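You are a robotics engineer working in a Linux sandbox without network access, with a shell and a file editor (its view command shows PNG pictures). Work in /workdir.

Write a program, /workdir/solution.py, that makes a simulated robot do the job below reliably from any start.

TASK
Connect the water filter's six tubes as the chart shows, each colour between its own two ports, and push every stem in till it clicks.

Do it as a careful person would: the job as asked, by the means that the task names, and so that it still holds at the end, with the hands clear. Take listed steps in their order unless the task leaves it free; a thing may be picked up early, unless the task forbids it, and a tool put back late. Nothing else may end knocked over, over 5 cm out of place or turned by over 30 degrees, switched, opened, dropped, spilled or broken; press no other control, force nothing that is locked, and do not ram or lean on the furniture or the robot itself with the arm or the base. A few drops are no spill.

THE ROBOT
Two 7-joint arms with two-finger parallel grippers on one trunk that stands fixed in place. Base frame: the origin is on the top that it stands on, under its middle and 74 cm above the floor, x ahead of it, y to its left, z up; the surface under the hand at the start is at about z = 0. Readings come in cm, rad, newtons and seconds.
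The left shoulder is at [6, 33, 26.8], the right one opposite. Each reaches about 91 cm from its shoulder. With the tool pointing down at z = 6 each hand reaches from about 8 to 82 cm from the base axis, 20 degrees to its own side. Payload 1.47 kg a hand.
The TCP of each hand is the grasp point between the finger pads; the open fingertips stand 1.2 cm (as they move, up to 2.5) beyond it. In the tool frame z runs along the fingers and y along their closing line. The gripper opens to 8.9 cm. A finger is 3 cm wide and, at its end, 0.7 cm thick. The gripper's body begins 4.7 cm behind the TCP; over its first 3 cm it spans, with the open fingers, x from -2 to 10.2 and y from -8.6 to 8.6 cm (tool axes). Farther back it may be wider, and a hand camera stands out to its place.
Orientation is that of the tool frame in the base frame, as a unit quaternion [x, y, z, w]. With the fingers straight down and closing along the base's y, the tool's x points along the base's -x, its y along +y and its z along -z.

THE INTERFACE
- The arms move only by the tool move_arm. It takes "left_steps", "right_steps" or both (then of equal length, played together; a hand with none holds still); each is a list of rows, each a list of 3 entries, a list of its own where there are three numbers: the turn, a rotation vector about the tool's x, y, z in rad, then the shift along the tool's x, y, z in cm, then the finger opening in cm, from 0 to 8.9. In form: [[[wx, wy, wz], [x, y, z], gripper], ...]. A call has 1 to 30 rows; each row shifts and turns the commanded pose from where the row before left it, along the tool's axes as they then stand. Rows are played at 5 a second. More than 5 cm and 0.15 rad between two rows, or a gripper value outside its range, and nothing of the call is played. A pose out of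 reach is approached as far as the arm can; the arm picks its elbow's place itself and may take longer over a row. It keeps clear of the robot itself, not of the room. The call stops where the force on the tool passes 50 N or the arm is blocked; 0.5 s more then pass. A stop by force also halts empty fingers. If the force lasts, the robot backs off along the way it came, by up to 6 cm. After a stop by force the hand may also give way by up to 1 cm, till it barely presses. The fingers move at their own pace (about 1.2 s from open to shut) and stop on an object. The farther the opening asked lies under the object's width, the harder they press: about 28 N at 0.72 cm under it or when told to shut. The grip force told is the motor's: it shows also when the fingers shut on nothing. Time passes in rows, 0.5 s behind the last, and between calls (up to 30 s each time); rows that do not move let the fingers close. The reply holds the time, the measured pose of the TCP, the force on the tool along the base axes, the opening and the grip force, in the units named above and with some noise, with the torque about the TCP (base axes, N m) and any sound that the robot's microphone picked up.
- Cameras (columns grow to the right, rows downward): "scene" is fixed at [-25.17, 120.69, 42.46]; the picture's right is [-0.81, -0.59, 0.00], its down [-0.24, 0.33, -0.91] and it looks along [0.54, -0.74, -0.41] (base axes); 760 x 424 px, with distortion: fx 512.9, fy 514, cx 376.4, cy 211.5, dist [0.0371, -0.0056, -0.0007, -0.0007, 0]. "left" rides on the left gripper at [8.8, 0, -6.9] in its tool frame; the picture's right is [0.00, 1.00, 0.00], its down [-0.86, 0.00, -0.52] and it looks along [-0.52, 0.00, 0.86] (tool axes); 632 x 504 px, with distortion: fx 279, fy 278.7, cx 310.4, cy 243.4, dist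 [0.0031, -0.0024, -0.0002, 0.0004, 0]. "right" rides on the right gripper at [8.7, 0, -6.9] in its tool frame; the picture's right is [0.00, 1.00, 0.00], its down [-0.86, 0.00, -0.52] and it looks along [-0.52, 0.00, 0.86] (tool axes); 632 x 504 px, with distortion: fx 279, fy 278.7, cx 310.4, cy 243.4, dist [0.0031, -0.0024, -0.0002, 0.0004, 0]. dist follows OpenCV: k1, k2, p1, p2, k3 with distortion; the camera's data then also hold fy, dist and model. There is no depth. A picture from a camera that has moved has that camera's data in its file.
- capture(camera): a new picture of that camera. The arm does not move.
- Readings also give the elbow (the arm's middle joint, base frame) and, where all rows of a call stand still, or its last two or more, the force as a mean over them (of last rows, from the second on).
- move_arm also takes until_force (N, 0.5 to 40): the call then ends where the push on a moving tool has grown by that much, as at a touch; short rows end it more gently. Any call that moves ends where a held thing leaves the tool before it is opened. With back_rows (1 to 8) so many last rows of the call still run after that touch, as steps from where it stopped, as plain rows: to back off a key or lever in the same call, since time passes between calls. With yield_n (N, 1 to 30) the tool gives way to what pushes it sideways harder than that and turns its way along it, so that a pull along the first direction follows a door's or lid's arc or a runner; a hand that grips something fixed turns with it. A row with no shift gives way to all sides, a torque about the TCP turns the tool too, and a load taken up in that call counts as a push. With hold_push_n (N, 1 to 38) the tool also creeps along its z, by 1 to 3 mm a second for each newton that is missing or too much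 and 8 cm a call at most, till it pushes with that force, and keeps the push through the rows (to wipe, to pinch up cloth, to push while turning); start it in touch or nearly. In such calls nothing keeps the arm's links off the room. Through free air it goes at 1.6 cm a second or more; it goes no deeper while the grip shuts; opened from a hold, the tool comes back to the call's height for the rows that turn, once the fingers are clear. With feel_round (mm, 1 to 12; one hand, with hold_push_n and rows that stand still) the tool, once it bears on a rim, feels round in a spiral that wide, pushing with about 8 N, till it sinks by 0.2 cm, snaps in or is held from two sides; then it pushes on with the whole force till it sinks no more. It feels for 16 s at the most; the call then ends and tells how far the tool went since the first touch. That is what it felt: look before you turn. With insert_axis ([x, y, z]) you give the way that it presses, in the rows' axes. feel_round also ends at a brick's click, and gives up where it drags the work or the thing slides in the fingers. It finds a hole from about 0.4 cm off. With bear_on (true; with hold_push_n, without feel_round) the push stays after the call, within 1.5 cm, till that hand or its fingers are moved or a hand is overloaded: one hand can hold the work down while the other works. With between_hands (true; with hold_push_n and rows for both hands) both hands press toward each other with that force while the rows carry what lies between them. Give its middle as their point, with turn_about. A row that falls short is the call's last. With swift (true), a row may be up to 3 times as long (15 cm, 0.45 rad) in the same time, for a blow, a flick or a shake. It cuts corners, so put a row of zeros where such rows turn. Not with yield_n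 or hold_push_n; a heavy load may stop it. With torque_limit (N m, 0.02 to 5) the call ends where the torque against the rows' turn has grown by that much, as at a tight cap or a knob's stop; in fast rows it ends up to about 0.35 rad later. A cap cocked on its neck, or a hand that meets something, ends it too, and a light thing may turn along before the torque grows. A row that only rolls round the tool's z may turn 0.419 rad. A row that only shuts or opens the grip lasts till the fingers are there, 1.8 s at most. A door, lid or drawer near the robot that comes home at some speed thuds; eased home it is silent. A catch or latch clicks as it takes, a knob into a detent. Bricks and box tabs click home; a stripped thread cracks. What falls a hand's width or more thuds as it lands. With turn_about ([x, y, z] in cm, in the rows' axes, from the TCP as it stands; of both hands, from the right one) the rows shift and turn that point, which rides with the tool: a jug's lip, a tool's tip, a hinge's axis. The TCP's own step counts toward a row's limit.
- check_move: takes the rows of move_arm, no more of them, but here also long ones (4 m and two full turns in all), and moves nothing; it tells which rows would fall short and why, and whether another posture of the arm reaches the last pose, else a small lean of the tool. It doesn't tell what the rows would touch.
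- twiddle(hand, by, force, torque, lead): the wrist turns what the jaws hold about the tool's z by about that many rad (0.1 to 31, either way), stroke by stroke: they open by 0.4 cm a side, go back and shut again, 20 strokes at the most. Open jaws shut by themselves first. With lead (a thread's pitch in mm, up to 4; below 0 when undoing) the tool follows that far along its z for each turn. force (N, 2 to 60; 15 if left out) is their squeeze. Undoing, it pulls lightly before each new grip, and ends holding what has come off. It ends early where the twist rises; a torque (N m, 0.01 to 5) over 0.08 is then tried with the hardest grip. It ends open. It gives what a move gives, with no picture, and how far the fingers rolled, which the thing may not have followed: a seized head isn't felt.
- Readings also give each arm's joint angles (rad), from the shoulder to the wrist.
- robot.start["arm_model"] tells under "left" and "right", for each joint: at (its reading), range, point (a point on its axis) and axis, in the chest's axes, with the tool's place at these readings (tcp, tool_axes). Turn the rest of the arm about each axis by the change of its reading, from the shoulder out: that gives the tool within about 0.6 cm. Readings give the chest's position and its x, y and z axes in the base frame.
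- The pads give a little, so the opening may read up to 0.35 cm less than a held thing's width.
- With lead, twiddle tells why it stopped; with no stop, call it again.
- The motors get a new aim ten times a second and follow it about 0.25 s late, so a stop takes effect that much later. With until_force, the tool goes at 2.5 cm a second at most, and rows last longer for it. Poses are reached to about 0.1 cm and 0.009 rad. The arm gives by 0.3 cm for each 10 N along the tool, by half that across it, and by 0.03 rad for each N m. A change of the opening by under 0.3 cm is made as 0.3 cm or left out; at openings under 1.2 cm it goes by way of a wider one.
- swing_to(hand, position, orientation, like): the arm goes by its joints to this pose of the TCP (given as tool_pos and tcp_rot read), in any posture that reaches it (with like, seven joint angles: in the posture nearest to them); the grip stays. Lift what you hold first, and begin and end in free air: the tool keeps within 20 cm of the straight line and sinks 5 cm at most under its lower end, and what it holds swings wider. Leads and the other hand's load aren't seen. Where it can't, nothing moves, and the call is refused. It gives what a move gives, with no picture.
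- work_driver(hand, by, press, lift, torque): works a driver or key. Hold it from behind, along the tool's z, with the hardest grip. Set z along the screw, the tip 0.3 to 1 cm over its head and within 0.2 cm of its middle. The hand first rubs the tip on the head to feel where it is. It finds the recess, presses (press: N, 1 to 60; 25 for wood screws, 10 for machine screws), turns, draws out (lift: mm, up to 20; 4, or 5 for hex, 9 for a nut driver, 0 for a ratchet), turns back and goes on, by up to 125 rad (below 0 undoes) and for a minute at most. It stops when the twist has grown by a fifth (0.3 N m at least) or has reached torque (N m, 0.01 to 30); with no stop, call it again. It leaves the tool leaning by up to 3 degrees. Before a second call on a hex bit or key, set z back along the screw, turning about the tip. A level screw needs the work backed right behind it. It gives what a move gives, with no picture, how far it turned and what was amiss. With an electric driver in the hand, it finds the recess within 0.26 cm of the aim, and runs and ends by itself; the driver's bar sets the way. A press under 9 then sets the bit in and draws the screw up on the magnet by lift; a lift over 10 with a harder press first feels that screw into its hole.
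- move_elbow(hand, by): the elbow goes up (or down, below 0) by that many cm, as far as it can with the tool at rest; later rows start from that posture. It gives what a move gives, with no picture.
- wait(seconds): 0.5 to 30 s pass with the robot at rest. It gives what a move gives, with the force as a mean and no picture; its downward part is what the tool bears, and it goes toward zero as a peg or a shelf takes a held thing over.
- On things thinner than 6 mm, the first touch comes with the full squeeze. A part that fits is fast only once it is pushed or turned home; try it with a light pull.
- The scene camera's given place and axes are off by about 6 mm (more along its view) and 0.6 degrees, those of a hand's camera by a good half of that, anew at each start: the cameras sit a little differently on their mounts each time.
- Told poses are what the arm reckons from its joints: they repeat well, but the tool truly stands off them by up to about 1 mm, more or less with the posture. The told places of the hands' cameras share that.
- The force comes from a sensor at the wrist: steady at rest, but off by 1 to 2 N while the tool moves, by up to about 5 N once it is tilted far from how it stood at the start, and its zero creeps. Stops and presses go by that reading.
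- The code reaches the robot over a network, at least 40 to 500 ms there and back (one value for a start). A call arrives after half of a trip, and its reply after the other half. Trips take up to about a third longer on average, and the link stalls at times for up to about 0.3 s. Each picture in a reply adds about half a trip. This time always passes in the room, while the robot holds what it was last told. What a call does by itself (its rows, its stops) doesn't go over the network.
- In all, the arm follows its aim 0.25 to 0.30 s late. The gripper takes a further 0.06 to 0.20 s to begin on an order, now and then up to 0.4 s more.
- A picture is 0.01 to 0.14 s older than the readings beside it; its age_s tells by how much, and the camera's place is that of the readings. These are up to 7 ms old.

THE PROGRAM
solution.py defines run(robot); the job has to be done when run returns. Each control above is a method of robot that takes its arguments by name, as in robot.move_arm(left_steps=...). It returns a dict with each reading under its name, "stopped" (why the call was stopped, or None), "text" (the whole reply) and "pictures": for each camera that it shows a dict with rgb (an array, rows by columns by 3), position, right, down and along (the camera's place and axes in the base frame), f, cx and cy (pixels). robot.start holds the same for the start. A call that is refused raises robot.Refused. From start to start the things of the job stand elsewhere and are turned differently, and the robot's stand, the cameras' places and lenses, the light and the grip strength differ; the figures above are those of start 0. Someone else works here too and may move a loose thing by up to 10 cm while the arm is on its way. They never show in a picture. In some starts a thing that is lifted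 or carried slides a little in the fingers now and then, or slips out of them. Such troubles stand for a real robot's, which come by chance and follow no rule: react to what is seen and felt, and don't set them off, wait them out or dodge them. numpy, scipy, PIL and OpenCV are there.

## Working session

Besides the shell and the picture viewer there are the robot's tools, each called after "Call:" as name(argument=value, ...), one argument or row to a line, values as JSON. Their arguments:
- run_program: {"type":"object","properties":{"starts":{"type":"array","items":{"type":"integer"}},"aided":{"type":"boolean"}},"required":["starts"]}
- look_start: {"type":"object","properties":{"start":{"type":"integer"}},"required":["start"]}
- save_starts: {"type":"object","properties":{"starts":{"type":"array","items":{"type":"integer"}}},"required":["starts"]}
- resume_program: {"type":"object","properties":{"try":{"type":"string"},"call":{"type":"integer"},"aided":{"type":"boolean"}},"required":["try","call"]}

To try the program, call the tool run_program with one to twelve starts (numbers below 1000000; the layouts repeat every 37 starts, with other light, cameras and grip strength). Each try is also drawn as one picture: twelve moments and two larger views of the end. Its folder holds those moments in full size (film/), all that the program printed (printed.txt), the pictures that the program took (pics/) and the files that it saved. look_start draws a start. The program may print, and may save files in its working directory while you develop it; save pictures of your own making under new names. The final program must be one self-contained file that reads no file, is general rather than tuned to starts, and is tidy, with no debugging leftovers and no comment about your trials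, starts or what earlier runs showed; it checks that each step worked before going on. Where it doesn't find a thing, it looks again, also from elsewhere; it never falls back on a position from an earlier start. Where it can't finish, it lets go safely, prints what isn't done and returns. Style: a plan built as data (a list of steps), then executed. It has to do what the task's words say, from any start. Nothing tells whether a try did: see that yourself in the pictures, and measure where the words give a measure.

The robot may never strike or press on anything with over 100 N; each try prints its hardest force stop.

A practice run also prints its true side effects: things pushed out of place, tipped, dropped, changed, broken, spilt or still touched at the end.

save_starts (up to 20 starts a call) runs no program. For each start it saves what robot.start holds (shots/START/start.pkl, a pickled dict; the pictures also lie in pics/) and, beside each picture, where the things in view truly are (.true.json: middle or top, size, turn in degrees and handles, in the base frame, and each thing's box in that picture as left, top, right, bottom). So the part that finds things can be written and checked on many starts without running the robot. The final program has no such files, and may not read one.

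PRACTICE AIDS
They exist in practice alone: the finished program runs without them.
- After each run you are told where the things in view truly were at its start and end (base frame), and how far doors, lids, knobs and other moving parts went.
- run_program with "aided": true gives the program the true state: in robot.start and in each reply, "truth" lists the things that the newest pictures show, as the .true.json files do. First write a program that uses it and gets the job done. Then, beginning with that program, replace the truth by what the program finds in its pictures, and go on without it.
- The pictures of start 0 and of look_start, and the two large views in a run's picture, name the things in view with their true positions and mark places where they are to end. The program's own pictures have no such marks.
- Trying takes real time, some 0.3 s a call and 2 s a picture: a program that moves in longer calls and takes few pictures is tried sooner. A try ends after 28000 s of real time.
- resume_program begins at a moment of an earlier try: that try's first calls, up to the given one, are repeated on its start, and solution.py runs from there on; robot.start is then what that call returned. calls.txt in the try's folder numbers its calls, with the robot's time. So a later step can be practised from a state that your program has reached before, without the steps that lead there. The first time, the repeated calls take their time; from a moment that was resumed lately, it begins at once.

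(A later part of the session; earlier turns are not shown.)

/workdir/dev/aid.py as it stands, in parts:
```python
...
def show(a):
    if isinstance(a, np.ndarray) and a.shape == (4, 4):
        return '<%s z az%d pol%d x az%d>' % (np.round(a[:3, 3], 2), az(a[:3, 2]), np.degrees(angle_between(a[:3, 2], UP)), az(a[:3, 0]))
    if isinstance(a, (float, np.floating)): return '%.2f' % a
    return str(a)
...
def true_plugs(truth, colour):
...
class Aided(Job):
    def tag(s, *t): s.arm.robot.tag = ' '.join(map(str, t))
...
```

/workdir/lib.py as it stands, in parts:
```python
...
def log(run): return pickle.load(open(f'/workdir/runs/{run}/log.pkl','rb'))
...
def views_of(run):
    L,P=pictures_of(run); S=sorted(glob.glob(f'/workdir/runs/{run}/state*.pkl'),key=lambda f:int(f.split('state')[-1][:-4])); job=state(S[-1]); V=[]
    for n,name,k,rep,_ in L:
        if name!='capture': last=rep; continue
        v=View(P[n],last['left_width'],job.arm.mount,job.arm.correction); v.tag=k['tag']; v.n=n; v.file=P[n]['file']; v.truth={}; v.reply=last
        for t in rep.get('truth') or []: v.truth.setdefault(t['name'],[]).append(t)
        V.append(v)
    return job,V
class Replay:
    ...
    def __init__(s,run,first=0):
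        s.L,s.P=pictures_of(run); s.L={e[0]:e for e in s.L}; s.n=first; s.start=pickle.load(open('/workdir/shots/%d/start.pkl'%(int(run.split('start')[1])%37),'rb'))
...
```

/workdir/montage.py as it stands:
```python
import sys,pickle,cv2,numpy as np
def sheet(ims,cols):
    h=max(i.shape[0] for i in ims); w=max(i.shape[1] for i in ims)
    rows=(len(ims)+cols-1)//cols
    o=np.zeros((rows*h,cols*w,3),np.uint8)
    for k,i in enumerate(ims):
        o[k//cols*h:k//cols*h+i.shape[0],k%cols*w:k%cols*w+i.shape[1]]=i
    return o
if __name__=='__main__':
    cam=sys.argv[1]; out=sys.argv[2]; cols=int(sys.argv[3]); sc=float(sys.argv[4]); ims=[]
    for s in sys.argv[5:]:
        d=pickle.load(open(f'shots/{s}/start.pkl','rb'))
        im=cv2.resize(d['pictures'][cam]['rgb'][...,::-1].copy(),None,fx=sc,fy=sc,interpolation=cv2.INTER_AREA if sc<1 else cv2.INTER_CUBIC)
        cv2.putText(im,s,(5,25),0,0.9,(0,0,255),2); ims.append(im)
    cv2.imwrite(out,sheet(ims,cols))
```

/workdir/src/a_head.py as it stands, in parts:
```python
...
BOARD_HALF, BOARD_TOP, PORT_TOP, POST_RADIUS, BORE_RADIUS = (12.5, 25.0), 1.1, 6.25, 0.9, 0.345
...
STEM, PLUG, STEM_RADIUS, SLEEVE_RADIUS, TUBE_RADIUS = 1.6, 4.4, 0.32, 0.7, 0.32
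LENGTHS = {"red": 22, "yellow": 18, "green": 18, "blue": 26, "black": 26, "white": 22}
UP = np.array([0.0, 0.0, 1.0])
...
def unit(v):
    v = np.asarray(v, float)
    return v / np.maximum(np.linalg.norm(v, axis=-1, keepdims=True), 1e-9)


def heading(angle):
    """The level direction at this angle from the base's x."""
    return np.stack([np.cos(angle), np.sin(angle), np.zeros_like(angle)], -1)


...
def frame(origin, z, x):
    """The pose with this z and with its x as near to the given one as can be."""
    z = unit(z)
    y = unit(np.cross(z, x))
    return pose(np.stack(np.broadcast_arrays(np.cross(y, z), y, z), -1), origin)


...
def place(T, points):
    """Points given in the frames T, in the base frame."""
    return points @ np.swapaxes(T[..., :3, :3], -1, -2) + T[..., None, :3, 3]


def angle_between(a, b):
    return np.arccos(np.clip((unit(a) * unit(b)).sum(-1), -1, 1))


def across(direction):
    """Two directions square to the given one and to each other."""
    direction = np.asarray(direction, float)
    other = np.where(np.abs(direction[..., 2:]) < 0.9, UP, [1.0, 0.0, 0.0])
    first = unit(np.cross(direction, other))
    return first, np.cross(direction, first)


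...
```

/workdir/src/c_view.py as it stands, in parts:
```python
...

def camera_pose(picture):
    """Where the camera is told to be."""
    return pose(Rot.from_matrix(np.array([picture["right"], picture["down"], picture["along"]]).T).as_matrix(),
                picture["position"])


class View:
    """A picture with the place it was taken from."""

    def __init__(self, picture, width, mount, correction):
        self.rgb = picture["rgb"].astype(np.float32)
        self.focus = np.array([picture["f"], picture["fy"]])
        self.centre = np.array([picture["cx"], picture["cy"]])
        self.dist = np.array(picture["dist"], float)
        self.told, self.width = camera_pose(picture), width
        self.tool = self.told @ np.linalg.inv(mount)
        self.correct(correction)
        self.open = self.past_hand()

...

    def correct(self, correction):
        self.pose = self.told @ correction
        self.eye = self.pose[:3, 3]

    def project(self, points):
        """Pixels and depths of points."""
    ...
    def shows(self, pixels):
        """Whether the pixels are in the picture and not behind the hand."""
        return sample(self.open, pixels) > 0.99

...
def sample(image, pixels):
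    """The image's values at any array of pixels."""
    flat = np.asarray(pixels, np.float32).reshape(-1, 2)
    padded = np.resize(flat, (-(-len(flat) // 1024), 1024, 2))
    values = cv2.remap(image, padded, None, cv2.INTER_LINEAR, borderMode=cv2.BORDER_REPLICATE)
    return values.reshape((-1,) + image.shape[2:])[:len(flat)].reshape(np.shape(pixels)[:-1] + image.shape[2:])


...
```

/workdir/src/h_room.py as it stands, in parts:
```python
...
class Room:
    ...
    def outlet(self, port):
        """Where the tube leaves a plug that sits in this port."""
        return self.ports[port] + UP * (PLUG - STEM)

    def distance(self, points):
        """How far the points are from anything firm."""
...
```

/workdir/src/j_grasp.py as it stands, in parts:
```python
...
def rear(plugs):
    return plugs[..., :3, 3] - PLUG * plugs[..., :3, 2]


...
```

View /workdir/v/a.png

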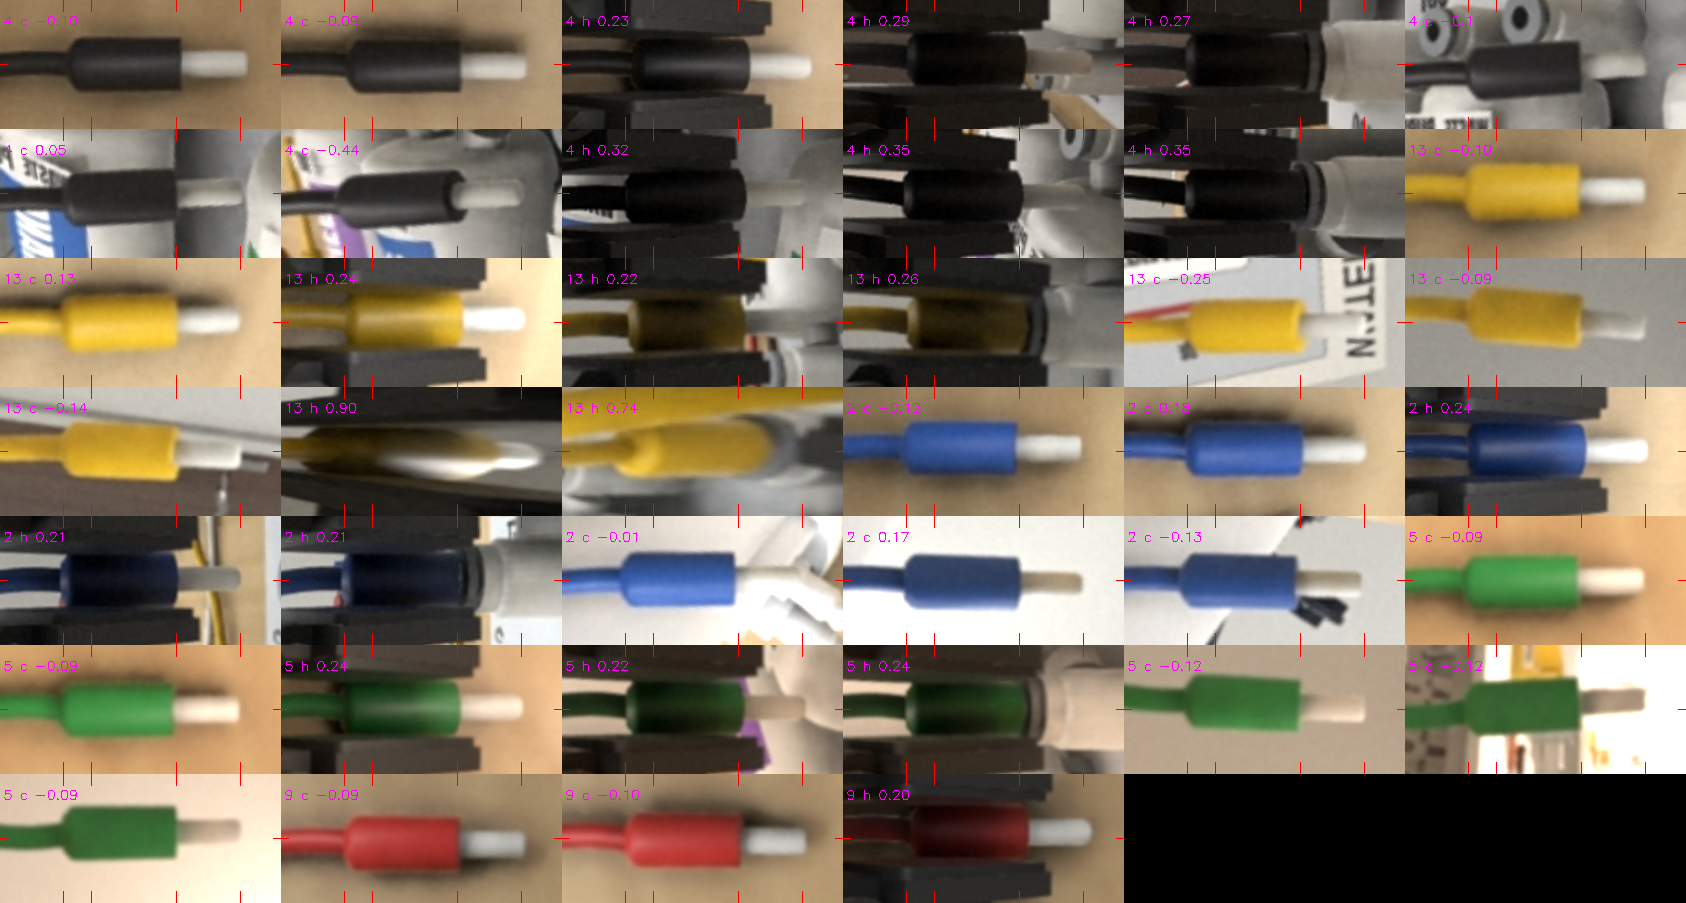

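```bash
cd /workdir; grep -h -E "probe|push|in hand|^second|^first" runs/015_start13/notes.txt | cut -c1-200;  grep -h -E "probe|push|in hand" runs/015_start{2,5}/notes.txt | cut -c1-150; cat dev/e6.py dev/e7.py | head -50; cat runs/00{7,8,9}_start0/printed.txt | cut -c1-220 | head -70
```

```text
first yellow carbon in 1.13 <[0.72 0.   4.72] z az0 pol34 x az0> <[ 9.02 19.02  0.74] z az161 pol89 x az-19> <[44.84 53.12  4.63] z az106 pol180 x az-75> [ 2.51 -0.9  -1.98  2.56 -0.42  1.29 -2.31] [ 
  in hand 48 tip [ 0.07 -0.   -0.  ] ang [0.24 0.05] F [ 0.05  0.43 -0.53] [-0.02  0.07  0.07] w 1.35 q [ 2.52 -0.89 -1.98  2.56 -0.41  1.28 -2.32] t 78.70
  in hand 55 tip [ 0.19 -0.09 -0.09] ang [ 1.35 -1.49] F [ 0.1   0.08 -0.18] [-0.02  0.    0.01] w 1.35 q [-0.03  0.1  -0.15  2.32 -0.75  0.93 -0.97] t 90.50
  probe [0. 0. 0.] -> [-0.05 -0.01 -0.59] False [-0.3  0.3  0.7]
  push 0.60 [-1.75 -0.27  4.96]  1.35
  push 0.83 [-1.92 -0.06  4.53]  1.35
  push 0.99 [-2.47 -0.43  5.29]  1.35
  push 1.07 [-3.54 -0.79  8.39]  1.35
  push 1.12 [-3.22 -0.57 10.76]  1.35
  push 1.21 [-4.98 -1.08 14.92]  1.35
  push 1.23 [-4.37 -0.68 16.92]  1.35
  push 1.54 [-3.78 -0.31 16.08] snap 1.35
  in hand 67 tip [ 0.04  0.08 -0.02] ang [-1.19  1.71] F [0.7 0.7 5.3] [ 0.17 -0.03 -0.04] w 1.35 q [-0.04  0.17 -0.16  2.33 -0.79  0.86 -0.9 ] t 110.40
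second yellow sediment out 1.82 <[-3.43  0.    2.27] z az180 pol75 x az-180> <[45.66 51.04 30.38] z az-31 pol7 x az-105> <[44.82 60.62  4.63] z az-91 pol180 x az105> 0.01 [-1.67 -0.49  1.87  2.61 -1.5
  in hand 94 tip [0.09 0.19 0.  ] ang [0.25 2.03] F [ 0.09 -0.76  0.08] [-0.06 -0.03  0.  ] w 1.35 q [-1.66 -0.51  1.86  2.61 -1.55  1.38 -0.5 ] t 160.10
  in hand 105 tip [-0.06  0.2  -0.11] ang [1.26 4.85] F [ 0.29  0.63 -0.02] [-0.01  0.04 -0.01] w 1.32 q [-1.24  0.92  0.28  1.42  0.66  1.82 -2.45] t 173.20
  probe [0. 0. 0.] -> [ 0.04  0.05 -0.1 ] False [0.2 0.2 0.2]
  probe [ 0.   -0.12  0.02] -> [-0.07 -0.13 -0.22] False [ 0.4 -1.   0.1]
  probe [ 0.08 -0.2  -0.04] -> [ 0.   -0.18 -0.3 ] False [ 0.   0.6 -0.2]
  probe [ 0.08 -0.28 -0.1 ] -> [ 0.09 -0.18 -0.2 ] False [ 0.1  0.6 -0.2]
  probe [ 0.   -0.32 -0.09] -> [-0.02 -0.24 -0.37] False [ 0.4  2.2 -0.3]
  probe [ 0.   -0.36 -0.13] -> [ 0.07 -0.45 -0.08] False [0.5 0.5 0.1]
  probe [-0.16 -0.24 -0.11] -> [-0.1  -0.18 -0.2 ] False [1.4 0.2 0.2]
  probe [-0.12 -0.32 -0.1 ] -> [-0.2  -0.24 -0.12] False [0.6 0.6 0.2]
  probe [ 0.08 -0.24 -0.08] -> [ 0.02 -0.18 -0.31] False [-0.2  0.4  0.1]
  probe [ 0.08 -0.28 -0.11] -> [ 0.11 -0.26 -0.18] False [0.2 0.3 0. ]
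  probe [ 0.04 -0.04 -0.08] -> [ 0.07 -0.01 -0.1 ] False [-0.1  0.6  0.5]
  probe [-0.04 -0.36 -0.09] -> [-0.05 -0.28 -0.24] False [0.2 2.5 0.7]
  probe [ 0.  -0.4 -0.1] -> [-0.02 -0.46 -0.08] False [0.  0.4 0.4]
  probe [-0.08 -0.12 -0.06] -> [-0.04 -0.2  -0.37] False [ 0.8 -0.3 -0.4]
  probe [-0.08 -0.12 -0.09] -> [-0.07 -0.02 -0.1 ] False [0.5 0.3 0.3]
  probe [ 0.12 -0.24 -0.08] -> [-0.01 -0.18 -0.31] False [-0.4  0.2 -0.2]
  in hand 50 tip [ 0.03  0.01 -0.02] ang [0.05 0.05] F [-0.48  1.58 -0.22] [-0.14 -0.03  0.2 ] w 1.40 q [ 2.2  -0.76 -1.98  2.64 -0.35  1.22 -2.4 ] t 
  in hand 57 tip [0.18 0.04 0.07] ang [ 2.01 -0.42] F [-0.51  0.3  -0.9 ] [-0.11 -0.08  0.04] w 1.35 q [-1.05 -0.61  0.26  2.91  0.53  1.36  0.44] t 1
  probe [0. 0. 0.] -> [ 0.02  0.06 -0.02] False [-0.7  0.6 -0.4]
  probe [ 0.   -0.16  0.04] -> [-0.1  -0.2  -0.47] False [-1.4  0.2 -0.5]
  push 0.58 [-3.42 -1.77  5.01]  1.35
  push 0.77 [-2.15 -1.38  5.21]  1.35
  push 0.95 [-3.58  0.95  5.43]  1.35
  push 1.04 [-2.3  -2.14  9.15]  1.35
  push 1.11 [-1.5  -2.27 12.52]  1.35
  push 1.22 [-4.61 -0.66 17.34]  1.35
  push 1.48 [-2.07 -2.42 14.93] snap 1.35
  in hand 70 tip [0.2  0.02 0.07] ang [ 2.26 -0.67] F [ 0.2 -0.5  2.4] [-0.31 -0.11  0.09] w 1.35 q [-1.04 -0.51  0.28  2.95  0.56  1.22  0.4 ] t 122.
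  in hand 46 tip [ 0.02 -0.03  0.04] ang [-0.02  0.14] F [ 0.21 -1.21 -1.14] [ 0.09  0.15 -0.15] w 1.40 q [-0.81  1.23 -0.14  0.86 -0.49  1.81  2.46] 
  in hand 53 tip [0.02 0.02 0.04] ang [ 1.12 -0.  ] F [-0.65  0.56 -0.31] [-0.06 -0.06  0.  ] w 1.40 q [-1.26 -0.59  0.23  2.93  0.78  1.13  0.81] t 8
  probe [ 0.  0. -0.] -> [-0.05 -0.06 -0.6 ] False [-0.6  0.3 -0.9]
  push 0.68 [-1.46 -2.58  3.14]  1.40
  push 0.85 [-0.6  -1.91  2.98]  1.40
  push 1.03 [-0.96 -2.48  4.7 ]  1.40
  push 1.15 [-1.62 -3.28  7.53]  1.40
  push 1.31 [-1.6  -2.51  8.94]  1.40
  push 1.52 [-1.45 -2.32  9.07] snap 1.40
  in hand 63 tip [0.05 0.04 0.06] ang [ 0.19 -0.22] F [-0.2  0.2  2.6] [-0.06 -0.13  0.02] w 1.40 q [-1.24 -0.48  0.24  2.96  0.84  1.01  0.72] t 101.
def about(T,c,w): 
    R=rv(w); return pose(R@T[:3,:3],c+R@(T[:3,3]-c))
def run(robot):
    d=Dev(robot); K=Kinematics(robot.start); phi=np.radians(55); d.g['left']=0
    try:
        I=grasp_pose(PORT['sup']+[0.1,0,3.5],-UP,az(100),phi,tip=2.5,depth=0.5)
        n=az(100); y=I[:3,1]
        for off,ang,mode in [(0*n,0*n,'plain'),(0.15*n,0*n,'plain'),(0.3*n,0*n,'feel'),(-0.3*y,0*n,'feel'),(0*n,y*np.radians(6),'feel'),(0*n,y*np.radians(-12),'feel'),(0*n,y*np.radians(18),'feel')]:
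            J=shift(about(I,PORT['sup'],ang),off)
            d.go(shift(J,[0,0,0.8]),fix=0); d.go(J,fix=0); d.go(J,fix=0); r=d.cap('scene'); print('TEST',off,ang,mode,plugs(r,'black'))
            ax=J[:3,:3].T@-UP
            if mode=='plain':
                for k in range(5):
                    r=d.call('move_arm',left_steps=[[[0,0,0],(ax*0.25).tolist(),0]]*2+[[[0,0,0],[0,0,0],0]]*2,until_force=25); print('  ',r['left_tool_pos'],r['left_wrist_force'],r.get('heard'),r['stopped'] and r['stopped'][:70])
                    if r['stopped']: break
            else:
                r=d.call('move_arm',left_steps=[[[0,0,0],[0,0,0],0]]*5,hold_push_n=25,feel_round=4,insert_axis=ax.tolist()); brief(r)
            r=d.cap('scene'); print(plugs(r,'black'))
            for k in range(4):
                r=d.call('move_arm',left_steps=[[[0,0,0],(-ax*0.25).tolist(),0]]*2+[[[0,0,0],[0,0,0],0]]*2); print('   pull',r['left_tool_pos'],r['left_wrist_force'],r.get('heard'),r['stopped'])
    finally:
        d.save()
def run(robot):
    d=Dev(robot); K=Kinematics(robot.start); phi=np.radians(55); d.g['left']=0
    try:
        I=grasp_pose(PORT['sup']+[0.1,0,3.3],-UP,az(100),phi,tip=2.5,depth=0.5)
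        I[:2,3]=[33.8,70.6]
        n=az(100); y=I[:3,1]; ax=I[:3,:3].T@-UP
        Z=[[0,0,0],[0,0,0],0]
        for a,b in [(a,0) for a in (-.45,-.3,-.2,-.15,-.1,-.05,0,.05,.1,.15,.2,.3,.45)]+[(0,b) for b in (-.3,-.2,-.15,-.1,-.05,0.05,.1,.15,.2,.3)]:
            J=shift(I,a*n+b*y)
            d.go(J,fix=0); d.go(J,fix=0); r=d.call('wait',seconds=0.5); f0=np.array(r['left_mean force']); p0=d.T()[:3,3]
            r=d.call('move_arm',left_steps=[[[0,0,0],(ax*0.04).tolist(),0]]*25,until_force=2)
            st=bool(r['stopped']); r=d.call('wait',seconds=0.5); f=np.array(r['left_mean force'])-f0; p=d.T()[:3,3]
            print('%.2f %.2f | start %.2f %.2f end %.2f %.2f z %.2f | F n %.2f y %.2f z %.2f'%(a,b,(p0-I[:3,3])@n,(p0-I[:3,3])@y,(p-I[:3,3])@n,(p-I[:3,3])@y,p[2],f@n,f@y,f[2]),st,r.get('heard'),plugs(r,'black')[0][1:])
            d.call('move_arm',left_steps=[[[0,0,0],(-ax*(J[2,3]-p[2])).tolist(),0]])
    finally:
        d.save()
go right [30.  8. 35.] err 0.10 0.004 [0.712, -0.012, 0.33, 1.703, 0.0, 1.45, -2.101] F [-0.1, 0.3, 0.3] w 8.87
go right [30.  12.6 31.8] err 0.09 0.007 [0.684, -0.178, 0.11, 2.588, 2.274, 1.154, -2.583] F [0.3, -0.7, -2.1] w 8.87
swing [-0.86  0.32 -0.04  1.69 -0.81  1.67  2.2 ] [-0.822, 0.318, -0.079, 1.689, -0.799, 1.667, 2.19] None 9.2 [ 0.07  0.03 -0.02]
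go left [20.3 80.   4.4] err 0.11 0.007 [-0.85, 0.686, -0.089, 1.805, -0.813, 1.299, 2.522] F [0.0, 0.2, 0.2] w 2.4
go left [20.3 80.   2.9] err 0.10 0.005 [-0.848, 0.721, -0.094, 1.799, -0.815, 1.276, 2.539] F [-0.1, 0.2, 0.0] w 2.4
go left [20.3 80.   2.9] err 0.05 0.007 [-0.846, 0.721, -0.094, 1.801, -0.819, 1.278, 2.532] F [-0.2, 0.4, -0.2] w 1.39
    clock: 13.9 | left_tool_pos: [20.35, 79.95, 2.86] | left_wrist_force: [-0.2, 0.4, -0.2] | left_moment: [-0.03, 0.02, 0.04] | left_width: 1.39 | left_grip_force: 27.7
go left [20.3 80.  32.9] err 0.16 0.009 [-0.791, 0.288, -0.113, 1.595, -0.798, 1.751, 2.096] F [-0.2, 0.1, -0.4] w 1.39
[('black', [18.3, 80.6, 30.9], 78.0, 90), ('black', [38.1, 76.3, 12.1], 77.0, 27)]
swing [-1.07  0.41 -0.09  1.15  0.41  2.08  0.69] [-1.087, 0.408, -0.073, 1.155, 0.4, 2.07, 0.691] None 19.7 [-0.01  0.02  0.03]
[('black', [34.1, 68.7, 34.0], 10.0, 1), ('black', [35.8, 47.2, 34.3], 0.0, 49)]
[('black', [34.1, 68.7, 34.0], 10.0, 1), ('black', [36.1, 47.0, 35.0], 2.0, 52)]
[('black', [34.1, 68.7, 34.0], 10.0, 1), ('black', [36.2, 47.0, 35.1], 2.0, 52)]
go left [33.7 70.6 11. ] err 0.12 0.003 [-1.023, 0.515, -0.101, 1.71, 0.394, 1.45, 0.468] F [0.0, 0.5, -0.3] w 1.39
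[('black', [34.0, 68.5, 8.9], 10.0, 0), ('black', [37.8, 46.5, 12.3], 9.0, 59)]
    clock: 32.2 | left_tool_pos: [33.8, 70.6, 8.45] | left_wrist_force: [0.5, 0.2, 0.8] | left_mean force: [0.66, 0.27, 9.26] | left_moment: [-0.15, -0.01, 0.01] | left_width: 1.39 | left_grip_force: 28.1 | the left tool
[('black', [34.2, 68.5, 6.8], 10.0, 0), ('black', [38.2, 47.0, 8.3], 10.0, 53)]
TEST [-0.  0.  0.] [-0.  0.  0.] plain [('black', [34.1, 68.6, 8.9], 10.0, 1), ('black', [37.9, 46.9, 10.6], 9.0, 54)]
   [33.84, 70.58, 10.55] [-0.2, 0.6, -0.5] None None
   [33.87, 70.64, 10.45] [-2.1, -2.6, 9.1] None None
   [33.9, 70.68, 10.43] [-3.0, -4.2, 19.2] None None
   [33.88, 70.97, 10.28] [-4.1, -1.8, 24.8] None None
   [33.86, 71.13, 9.94] [-4.0, 0.4, 26.1] None None
[('black', [34.2, 69.1, 8.4], 10.0, 9), ('black', [40.0, 49.0, 11.7], 18.0, 56)]
   pull [33.86, 71.1, 9.94] [-2.4, 2.6, 16.3] None None
   pull [33.84, 70.96, 9.95] [-0.4, 3.3, 6.5] None None
   pull [33.83, 70.59, 10.01] [0.0, 0.4, -0.6] None None
   pull [33.81, 70.6, 10.49] [-0.2, 0.5, -0.5] None None
TEST [-0.02604723  0.14772116  0.        ] [-0.  0.  0.] plain [('black', [34.2, 68.8, 9.5], 10.0, 4), ('black', [44.3, 49.8, 11.9], 37.0, 55)]
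   [33.86, 70.84, 10.53] [-0.1, 0.6, -0.4] None None
   [33.85, 70.84, 10.0] [-0.1, 0.5, -0.6] None None
   [33.87, 70.75, 9.71] [-1.2, -2.3, 4.4] None None
   [33.87, 70.75, 9.36] [-1.7, -1.7, 6.6] None None
   [33.86, 70.71, 8.98] [-3.1, -5.1, 10.4] None None
[('black', [34.2, 68.6, 7.5], 10.0, 4), ('black', [46.2, 50.8, 10.3], 46.0, 56)]
   pull [33.86, 70.7, 8.99] [-0.7, -2.2, -0.4] None None
   pull [33.85, 70.73, 9.57] [-1.1, -2.6, -1.4] None None
   pull [33.87, 70.84, 10.02] [-0.1, 0.5, -0.5] None None
   pull [33.87, 70.85, 10.5] [0.0, 0.5, -0.6] None None
TEST [-0.05209445  0.29544233  0.        ] [-0.  0.  0.] feel [('black', [34.2, 68.9, 9.4], 10.0, 4), ('black', [47.7, 52.3, 12.0], 55.0, 55)]
    clock: 75.9 | left_tool_pos: [33.05, 71.28, 8.11] | left_wrist_force: [-0.3, 0.4, 0.8] | left_mean force: [0.01, -0.43, 7.18] | left_moment: [-0.06, 0.02, -0.03] | left_width: 1.36 | left_grip_force: 27.9 | the left 
[('black', [33.4, 69.3, 6.9], 19.0, 10), ('black', [40.3, 48.5, 4.3], 16.0, 43)]
   pull [33.04, 71.3, 8.57] [0.0, 0.6, -0.6] None None
   pull [32.99, 71.34, 9.03] [0.1, 0.4, -0.6] None None
   pull [33.02, 71.35, 9.58] [0.1, 0.4, -0.5] None None
   pull [33.03, 71.37, 9.99] [0.1, 0.5, -0.5] None None
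TEST [-2.95442326e-01 -5.20944533e-02 -4.16333634e-18] [-0.  0.  0.] feel [('black', [33.9, 68.6, 9.6], 20.0, 13), ('black', [40.3, 46.9, 7.6], 13.0, 47)]
    clock: 94.5 | left_tool_pos: [32.78, 70.75, 8.13] | left_wrist_force: [-0.3, 0.8, 1.7] | left_mean force: [-0.63, -0.33, 7.18] | left_moment: [-0.07, -0.01, -0.01] | left_width: 1.36 | left_grip_force: 28.0 | the lef
[('black', [33.1, 68.7, 7.0], 20.0, 17), ('black', [40.7, 46.0, 7.0], 17.0, 55)]
   pull [32.78, 70.76, 8.52] [0.0, 0.5, -0.6] None None
   pull [32.73, 70.82, 9.07] [-0.1, 0.5, -0.6] None None
   pull [32.72, 70.76, 9.48] [0.0, 0.3, -1.1] None None
   pull [32.75, 70.84, 10.02] [0.0, 0.5, -0.5] None None
TEST [-0.  0.  0.] [1.03128827e-01 1.81843946e-02 1.45327854e-18] feel [('black', [34.2, 68.4, 9.7], 21.0, 26), ('black', [38.8, 44.8, 6.0], 2.0, 47)]
    clock: 111.7 | left_tool_pos: [33.88, 71.16, 8.41] | left_wrist_force: [0.1, 1.2, 0.0] | left_mean force: [-0.28, 0.02, 7.26] | left_moment: [-0.04, 0.01, 0.01] | left_width: 1.36 | left_grip_force: 28.1 | the left t
[('black', [34.2, 69.3, 7.0], 21.0, 27), ('black', [38.8, 44.8, 6.2], 3.0, 54)]
   pull [33.85, 71.13, 8.91] [0.0, 0.4, -0.4] None None
   pull [33.78, 71.2, 9.39] [0.0, 0.4, -0.4] None None
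   pull [33.82, 71.23, 9.9] [-0.1, 0.5, -0.5] None None
   pull [33.85, 71.23, 10.44] [-0.1, 0.4, -0.4] None None
TEST [-0.  0.  0.] [-2.06257653e-01 -3.63687893e-02 -2.90655708e-18] feel [('black', [34.1, 69.4, 9.7], 23.0, 11), ('black', [39.1, 47.5, 8.0], 4.0, 46)]
    clock: 133.3 | left_tool_pos: [33.24, 72.68, 4.07] | left_wrist_force: [0.2, 0.3, 0.9] | left_mean force: [-0.31, 1.78, 6.05] | left_moment: [-0.1, -0.03, 0.01] | left_width: 1.36 | left_grip_force: 28.0 | the left t
[('black', [33.7, 70.5, 3.4], 25.0, 7), ('black', [40.2, 48.9, 3.9], 10.0, 51)]
   pull [33.19, 72.72, 4.48] [-0.2, 0.6, -0.8] None None
   pull [33.21, 72.75, 5.02] [-0.2, 0.7, -0.7] None None
   pull [33.19, 72.78, 5.49] [-0.1, 0.6, -0.6] None None
   pull [33.19, 72.8, 6.01] [-0.1, 0.5, -0.6] None None
TEST [-0.  0.  0.] [3.09386480e-01 5.45531839e-02 4.35983562e-18] feel [('black', [34.4, 67.5, 9.5], 21.0, 40), ('black', [42.0, 44.5, 2.9], 12.0, 44)]
    clock: 151.4 | left_tool_pos: [34.18, 68.53, 8.97] | left_wrist_force: [0.5, -0.1, 1.8] | left_mean force: [-0.38, -2.76, 8.25] | left_moment: [0.02, 0.03, 0.0] | left_width: 1.36 | left_grip_force: 27.8 | the left t
[('black', [34.4, 66.9, 7.3], 17.0, 59), ('black', [43.0, 40.9, 2.4], 16.0, 65)]
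```

```bash
cd /workdir; python3 - <<'E'
s=open('src/c_view.py').read()
s=s.replace('''    def __init__(self, picture, width, mount, correction):
        self.rgb = picture["rgb"].astype(np.float32)
''','''    def __init__(self, picture, width, mount, correction, white):
        self.rgb = picture["rgb"].astype(np.float32) / np.float32(white)
        self.tone = np.log(cv2.GaussianBlur(self.rgb, (0, 0), 0.6) + 15)
        self.maps = {}
''')
s=s.replace('''    def correct(self, correction):''','''    def likeness(self, colour):
        """A map of how much each pixel has this colour, from 0 to 1."""
        if colour not in self.maps:
            red, green, blue = np.moveaxis(np.log(cv2.GaussianBlur(self.rgb, (0, 0), 0.8) + 5), -1, 0)
            light = np.exp(green - np.percentile(green[self.open > 0], 75))
            ramps = zip((red - green, green - blue, light), COLOURS[colour])
            self.maps[colour] = np.prod([np.interp(x, edges, (0, 1, 1, 0)) for x, edges in ramps], 0).astype(np.float32)
        return self.maps[colour]

    def correct(self, correction):''')
s=s.replace('''def camera_pose(picture):''','''# For each colour, where log(red / green), log(green / blue) and the lightness begin to fit, fit and end to.
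ANY = (-9, -8, 8, 9)
COLOURS = {
    "red": ((0.3, 0.6, 8, 9), (-0.4, -0.2, 0.5, 0.8), ANY),
    "green": ((-9, -8, -0.35, -0.1), (-0.05, 0.2, 8, 9), ANY),
    "blue": ((-9, -8, -0.15, 0.05), (-9, -8, -0.35, -0.12), ANY),
    "yellow": ((-0.1, 0.05, 0.36, 0.52), (0.45, 0.8, 8, 9), ANY),
    "white": ((-0.15, -0.06, 0.09, 0.2), (-0.2, -0.08, 0.14, 0.3), (0.3, 0.65, 8, 9)),
    "black": ((-0.35, -0.15, 0.22, 0.42), (-0.35, -0.15, 0.3, 0.5), (-9, -8, 0.36, 0.62)),
    "stem": ((-0.2, -0.1, 0.12, 0.3), (-0.25, -0.1, 0.2, 0.45), (0.15, 0.45, 8, 9)),
}


def camera_pose(picture):''')
open('src/c_view.py','w').write(s)
s=open('lib.py').read()
s=s.replace("job.arm.mount,job.arm.correction); v.tag","job.arm.mount,job.arm.correction,getattr(job.arm,'white',None) if hasattr(job.arm,'white') else white_of(View(P[min(P)],0,job.arm.mount,job.arm.correction,1),job.room.board)); v.tag")
open('lib.py','w').write(s)
E
cat >> src/d_board.py <<'E'


def white_of(view, board):
    """The camera's colour cast, from the bare metal of the board."""
    pixels, _ = view.project(place(board, np.array([(x, y, BOARD_TOP) for x in range(-11, 12) for y in (-24, -23, 23, 24)])))
    grey = np.median(sample(view.rgb, pixels)[view.shows(pixels)], 0)
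    return grey / grey[1]
E
cat > src/e_tubes.py <<'E'


# ---------------------------------------------------------------- finding tubes and plugs

UNSEEN = 0.25  # what a part counts that a picture can't show


def contrast(view, a, b):
    """How unlike the picture is at two sets of pixels, from 0 to 1."""
    difference = np.sqrt(np.square(sample(view.tone, a) - sample(view.tone, b)).sum(-1))
    return difference / (difference + 0.25)


def tube_evidence(view, colour, middles, ways):
    """How much it looks as if a tube passed through these points along these directions."""
    centre, _ = view.project(middles)
    edge = view.project(middles + TUBE_RADIUS * unit(np.cross(ways, middles - view.eye)))[0] - centre
    flank = 1.2 * edge + 1.6 * unit(edge)
    stands_out = np.minimum(contrast(view, centre, centre + flank), contrast(view, centre, centre - flank))
    return np.where(view.shows(centre), sample(view.likeness(colour), centre) * stands_out, UNSEEN)


# Points of a plug's outline: place along it, place across it, how far a slanting view moves the point
# along it, the outline's outward normal (along, across), weight, and whether it belongs to the stem.
OUTLINE = np.array(
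    [(s, side * STEM_RADIUS, 0, 0, side, 0.7, 1) for s in (-0.25, -0.6, -0.95) for side in (-1, 1)]
    + [(s, side * 0.68, 0, 0, side, 1.0, 0) for s in (-1.9, -2.5, -3.1, -3.75) for side in (-1, 1)]
    + [(s, side * TUBE_RADIUS, 0, 0, side, 0.6, 0) for s in (-4.9, -5.5) for side in (-1, 1)]
    + [(0, side * 0.1, 0.28, 1, 0, 0.7, 1) for side in (-1, 1)]
    + [(-STEM, side * 0.48, 0.48, 1, 0, 1.2, 0) for side in (-1, 1)]
    + [(-4.25, side * 0.53, -0.3, -0.7, side * 0.7, 0.6, 0) for side in (-1, 1)])


def plug_evidence(view, colour, tips, ways, blur, held=False):
    """How well the picture shows plugs with these tips and directions, judged blur pixels off their outline."""
    along, aside, slant, out_along, out_aside, weight, stem = OUTLINE.T[..., None]
    rays = unit(tips - 2.2 * ways - view.eye)
    sides, facing = unit(np.cross(ways, rays))[:, None], (ways * rays).sum(1)[:, None, None]
    axis = tips[:, None] + (along + slant * np.abs(facing)) * ways[:, None]
    outline, depth = view.project(axis + aside * sides)
    forward = np.cross(rays[:, None], sides)
    normal = unit(view.project(axis + aside * sides + 0.1 * (out_along * forward + out_aside * sides))[0] - outline)
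    inner = outline - normal * np.minimum(blur, 0.3 * view.focus[0] / depth)[..., None]
    deep = view.project(axis + 0.4 * aside * sides - 0.35 * out_along * ways[:, None])[0]
    like = np.where(stem[:, 0], sample(view.likeness("stem"), deep), sample(view.likeness(colour), deep))
    evidence = (0.15 + 0.85 * like) * contrast(view, inner, outline + blur * normal)
    if not held:
        evidence = np.where(view.shows(outline), evidence, UNSEEN)
    return evidence @ weight[:, 0] / weight.sum()


def plug_score(views, colour, tips, ways, blur):
    return np.exp(np.mean([np.log(0.05 + plug_evidence(view, colour, tips, ways, blur)) for view in views], 0)) - 0.05


def fit_plug(score, plug, reach, tilt, rounds=14, count=160):
    """The best plug frame near the given one, and its score.

    score takes tips, directions and a blur; reach is how far to look along the frame's axes, tilt how far to turn.
    """
    random = np.random.default_rng(0)
    mean, spread = np.zeros(5), np.diag(np.r_[reach, tilt, tilt] ** 2)
    for blur in np.geomspace(2.6, 1.1, rounds):
        tried = random.multivariate_normal(mean, spread, count, method="cholesky")
        tried[0] = mean
        ways = unit(np.c_[tried[:, 3:], np.ones(count)]) @ plug[:3, :3].T
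        tips = place(plug, tried[:, :3] - 2.5 * UP) + 2.5 * ways
        scores = score(tips, ways, blur)
        best = tried[np.argsort(-scores)[:count // 8]]
        spread = 0.3 * spread + 0.7 * (best - mean).T @ (best - mean) / len(best) + 1e-7 * np.eye(5)
        mean = best.mean(0)
    return frame(tips[0], ways[0], plug[:3, 0]), scores[0]


def trace(views, colour, room, start, way, length, sag=0.0, beam=220):
    """The likeliest courses of a tube from a point on, best first, and how well each is seen."""
    bends = np.array([(0, 0)] + [(r * np.cos(a), r * np.sin(a)) for r, shift in ((0.11, 0), (0.25, 0.5))
                                 for a in (np.arange(6) + shift) * np.pi / 3])
    lines, ways, totals = start[None, None], way[None], np.zeros(1)
    for _ in range(int(round(length))):
        first, second = across(ways)
        new = unit(ways[:, None] + bends[:, :1] * first[:, None] + bends[:, 1:] * second[:, None]).reshape(-1, 3)
        parent = np.repeat(np.arange(len(ways)), len(bends))
        points = lines[parent, -1] + new * length / round(length)
        seen = np.mean([np.log(0.08 + tube_evidence(view, colour, points, new)) for view in views], 0)
        total = totals[parent] + seen - 5 * np.tile((bends ** 2).sum(1), len(ways)) - sag * points[:, 2]
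        order = np.argsort(-total)[:4 * beam]
        total[order] += 2 * np.clip(room.distance(points[order]) - 0.1, -1, 0)
        order = order[np.argsort(-total[order])]
        cells = np.round(points[order] / 0.3 + new[order]) @ [1, 1e3, 1e6]
        keep = order[np.sort(np.unique(cells, return_index=True)[1])[:beam]]
        lines, ways, totals = np.concatenate([lines[parent[keep]], points[keep, None]], 1), new[keep], total[keep]
    return lines, np.exp(totals / round(length))


def plug_at_end(views, colour, lines, seen):
    """The plug that ends one of these courses of a tube: its frame, its score and the course."""
    ways = unit(lines[:, -1] - lines[:, -3])
    slides = np.arange(-1.2, 1.3, 0.4)
    tips = lines[:, -1, None] + (PLUG - 2.0 + slides[:, None]) * ways[:, None]
    scores = plug_score(views, colour, tips.reshape(-1, 3), np.repeat(ways, len(slides), 0), 2.2).reshape(len(lines), -1)
    i, j = np.unravel_index((scores * seen[:, None] ** 2).argmax(), scores.shape)
    plug, score = fit_plug(lambda *a: plug_score(views, colour, *a), frame(tips[i, j], ways[i], across(ways[i])[0]),
                           (0.3, 0.3, 0.4), 0.15)
    return plug, score, np.r_[lines[i, :-2], np.linspace(rear(plug), plug[:3, 3], 5)], seen[i]


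def plug_candidates(views, colour, room):
    """Rough frames of what may be a plug of this colour, best first."""
    blobs = []
    for view in views:
        like, scale = view.likeness(colour), view.focus[0] / view.eye[2]
        blobs.append((cv2.GaussianBlur(like, (0, 0), 0.5 * scale) - cv2.GaussianBlur(like, (0, 0), 1.3 * scale)) * view.open)
    middles, heights = [], np.r_[0.7, np.arange(1.3, 15, 0.5)]
    for view, blob in zip(views, blobs):
        rows, columns = np.nonzero((blob == ndimage.maximum_filter(blob, 7)) & (blob > 0.17))
        if len(rows):
            rays = view.rays(np.c_[columns, rows])
            points = view.eye + rays[:, None] * ((heights - view.eye[2]) / np.minimum(rays[:, 2:], -0.2))[..., None]
            pixels = [other.project(points)[0] for other in views]
            agree = np.mean([np.where(other.shows(p), sample(b, p), 0.1) for other, b, p in zip(views, blobs, pixels)], 0)
            agree = agree - 0.004 * heights - (room.distance(points) < 0.2)
            best = agree.argmax(1)
            middles += [(agree[k, h], *points[k, h]) for k, h in enumerate(best) if agree[k, h] > 0.1]
    if not middles:
        return []
    middles = np.array(sorted(middles, reverse=True)[:40])[:, 1:]
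    ways = unit(np.concatenate([heading(np.radians(np.arange(0, 360, step))) + rise * UP
                                for rise, step in ((0, 12), (0.5, 20), (-0.5, 20), (1.3, 30), (-1.3, 30))]))
    tips = middles[:, None] + 3.0 * ways
    scores = plug_score(views, colour, tips.reshape(-1, 3), np.tile(ways, (len(middles), 1)), 2.2).reshape(len(middles), -1)
    found = []
    for i in np.argsort(-scores.max(1)):
        j = scores[i].argmax()
        if all(np.linalg.norm(tips[i, j] - other[:3, 3]) > 2 for other in found):
            found.append(frame(tips[i, j], ways[j], UP))
    return found
E
cat > t1.py <<'E'
from lib import *
def draw(v,plugs=(),lines=(),scale=1):
    im=np.clip(v.rgb,0,255)[...,::-1].astype(np.uint8).copy(); im=cv2.resize(im,None,fx=scale,fy=scale,interpolation=cv2.INTER_CUBIC)
    for l in lines:
        for p in v.project(l)[0]: cv2.circle(im,tuple(np.round((p+.5)*scale-.5).astype(int)),1,(255,0,255),-1)
    for p in plugs:
        a,b=np.round((v.project(np.array([p[:3,3],rear(p)]))[0]+.5)*scale-.5).astype(int); cv2.line(im,tuple(a),tuple(b),(255,255,0),1); cv2.circle(im,tuple(a),2,(0,0,255),-1)
    return im
def err(p,P):
    if not P: return 'no truth'
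    t=min(P,key=lambda t:np.linalg.norm(t[:3,3]-p[:3,3])); return 'd %s ang %.1f'%((p[:3,3]-t[:3,3]),np.degrees(angle_between(p[:3,2],t[:3,2])))
if __name__=='__main__':
  ims=[]
  for r in ['015_start4','015_start13','015_start2','015_start5']:
    job,V=views_of(r); A=[v for v in V if v.tag.startswith('after')]; _,c,*port=A[0].tag.split(); port=' '.join(port)
    t0=time.time(); lines,seen=trace(A,c,job.room,job.room.outlet(port),UP,LENGTHS[c]+1.6); t1=time.time()
    p,s,l,sn=plug_at_end(A,c,lines,seen); print(r,c,'%.2f %.2f'%(s,sn),err(p,true_plugs(A[-1].truth,c)),'%.2f %.2f'%(t1-t0,time.time()-t1))
    ims+=[draw(v,[p],[l])[:340] for v in A]
    C=[v for v in V if v.tag.startswith('close') and v.n>A[0].n]
    for k in (2,3):
        q,s=fit_plug(lambda *a:plug_score(C[:k],c,*a),p,(.4,.4,.4),0.12); print('   close',k,'%.2f'%s,err(q,true_plugs(C[k-1].truth,c)),show(q))
  cv2.imwrite('v/a.png',sheet(ims,3))
E
cp t1.py vis.py; python3 t1.py
```

```text
015_start4 black 0.52 0.70 d [ 0.09  0.13 -0.22] ang 2.5 0.21 0.19
   close 2 0.71 d [-0.   -0.1  -0.05] ang 3.1 <[42.91 51.15  6.73] z az89 pol127 x az-1>
   close 3 0.68 d [ 0.02 -0.1  -0.02] ang 3.4 <[42.92 51.15  6.76] z az89 pol127 x az-1>
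015_start13 yellow 0.52 0.44 d [ 0.02  0.08 -0.52] ang 3.6 0.15 0.19
   close 2 0.62 d [-0.15 -0.03 -0.04] ang 6.3 <[45.52 51.01 30.33] z az-76 pol8 x az90>
   close 3 0.63 d [-0.14 -0.05 -0.05] ang 6.8 <[45.52 50.99 30.33] z az-75 pol9 x az90>
015_start2 blue 0.29 0.46 d [ 2.42 -3.39 -6.05] ang 28.3 0.21 0.19
   close 2 0.16 d [ 2.89 -4.43 -7.09] ang 41.7 <[ 3.08 37.61  0.83] z az-142 pol141 x az-82>
   close 3 0.18 d [ 3.04 -4.   -7.86] ang 45.4 <[ 3.23 38.03 -0.04] z az-147 pol112 x az-65>
015_start5 green 0.60 0.60 d [ 0.02  0.22 -0.43] ang 5.5 0.13 0.18
   close 2 0.69 d [ 0.02  0.29 -0.04] ang 6.2 <[27.7  44.91 30.45] z az96 pol3 x az90>
   close 3 0.70 d [ 0.03  0.3  -0.04] ang 6.3 <[27.71 44.92 30.46] z az94 pol3 x az90>
```

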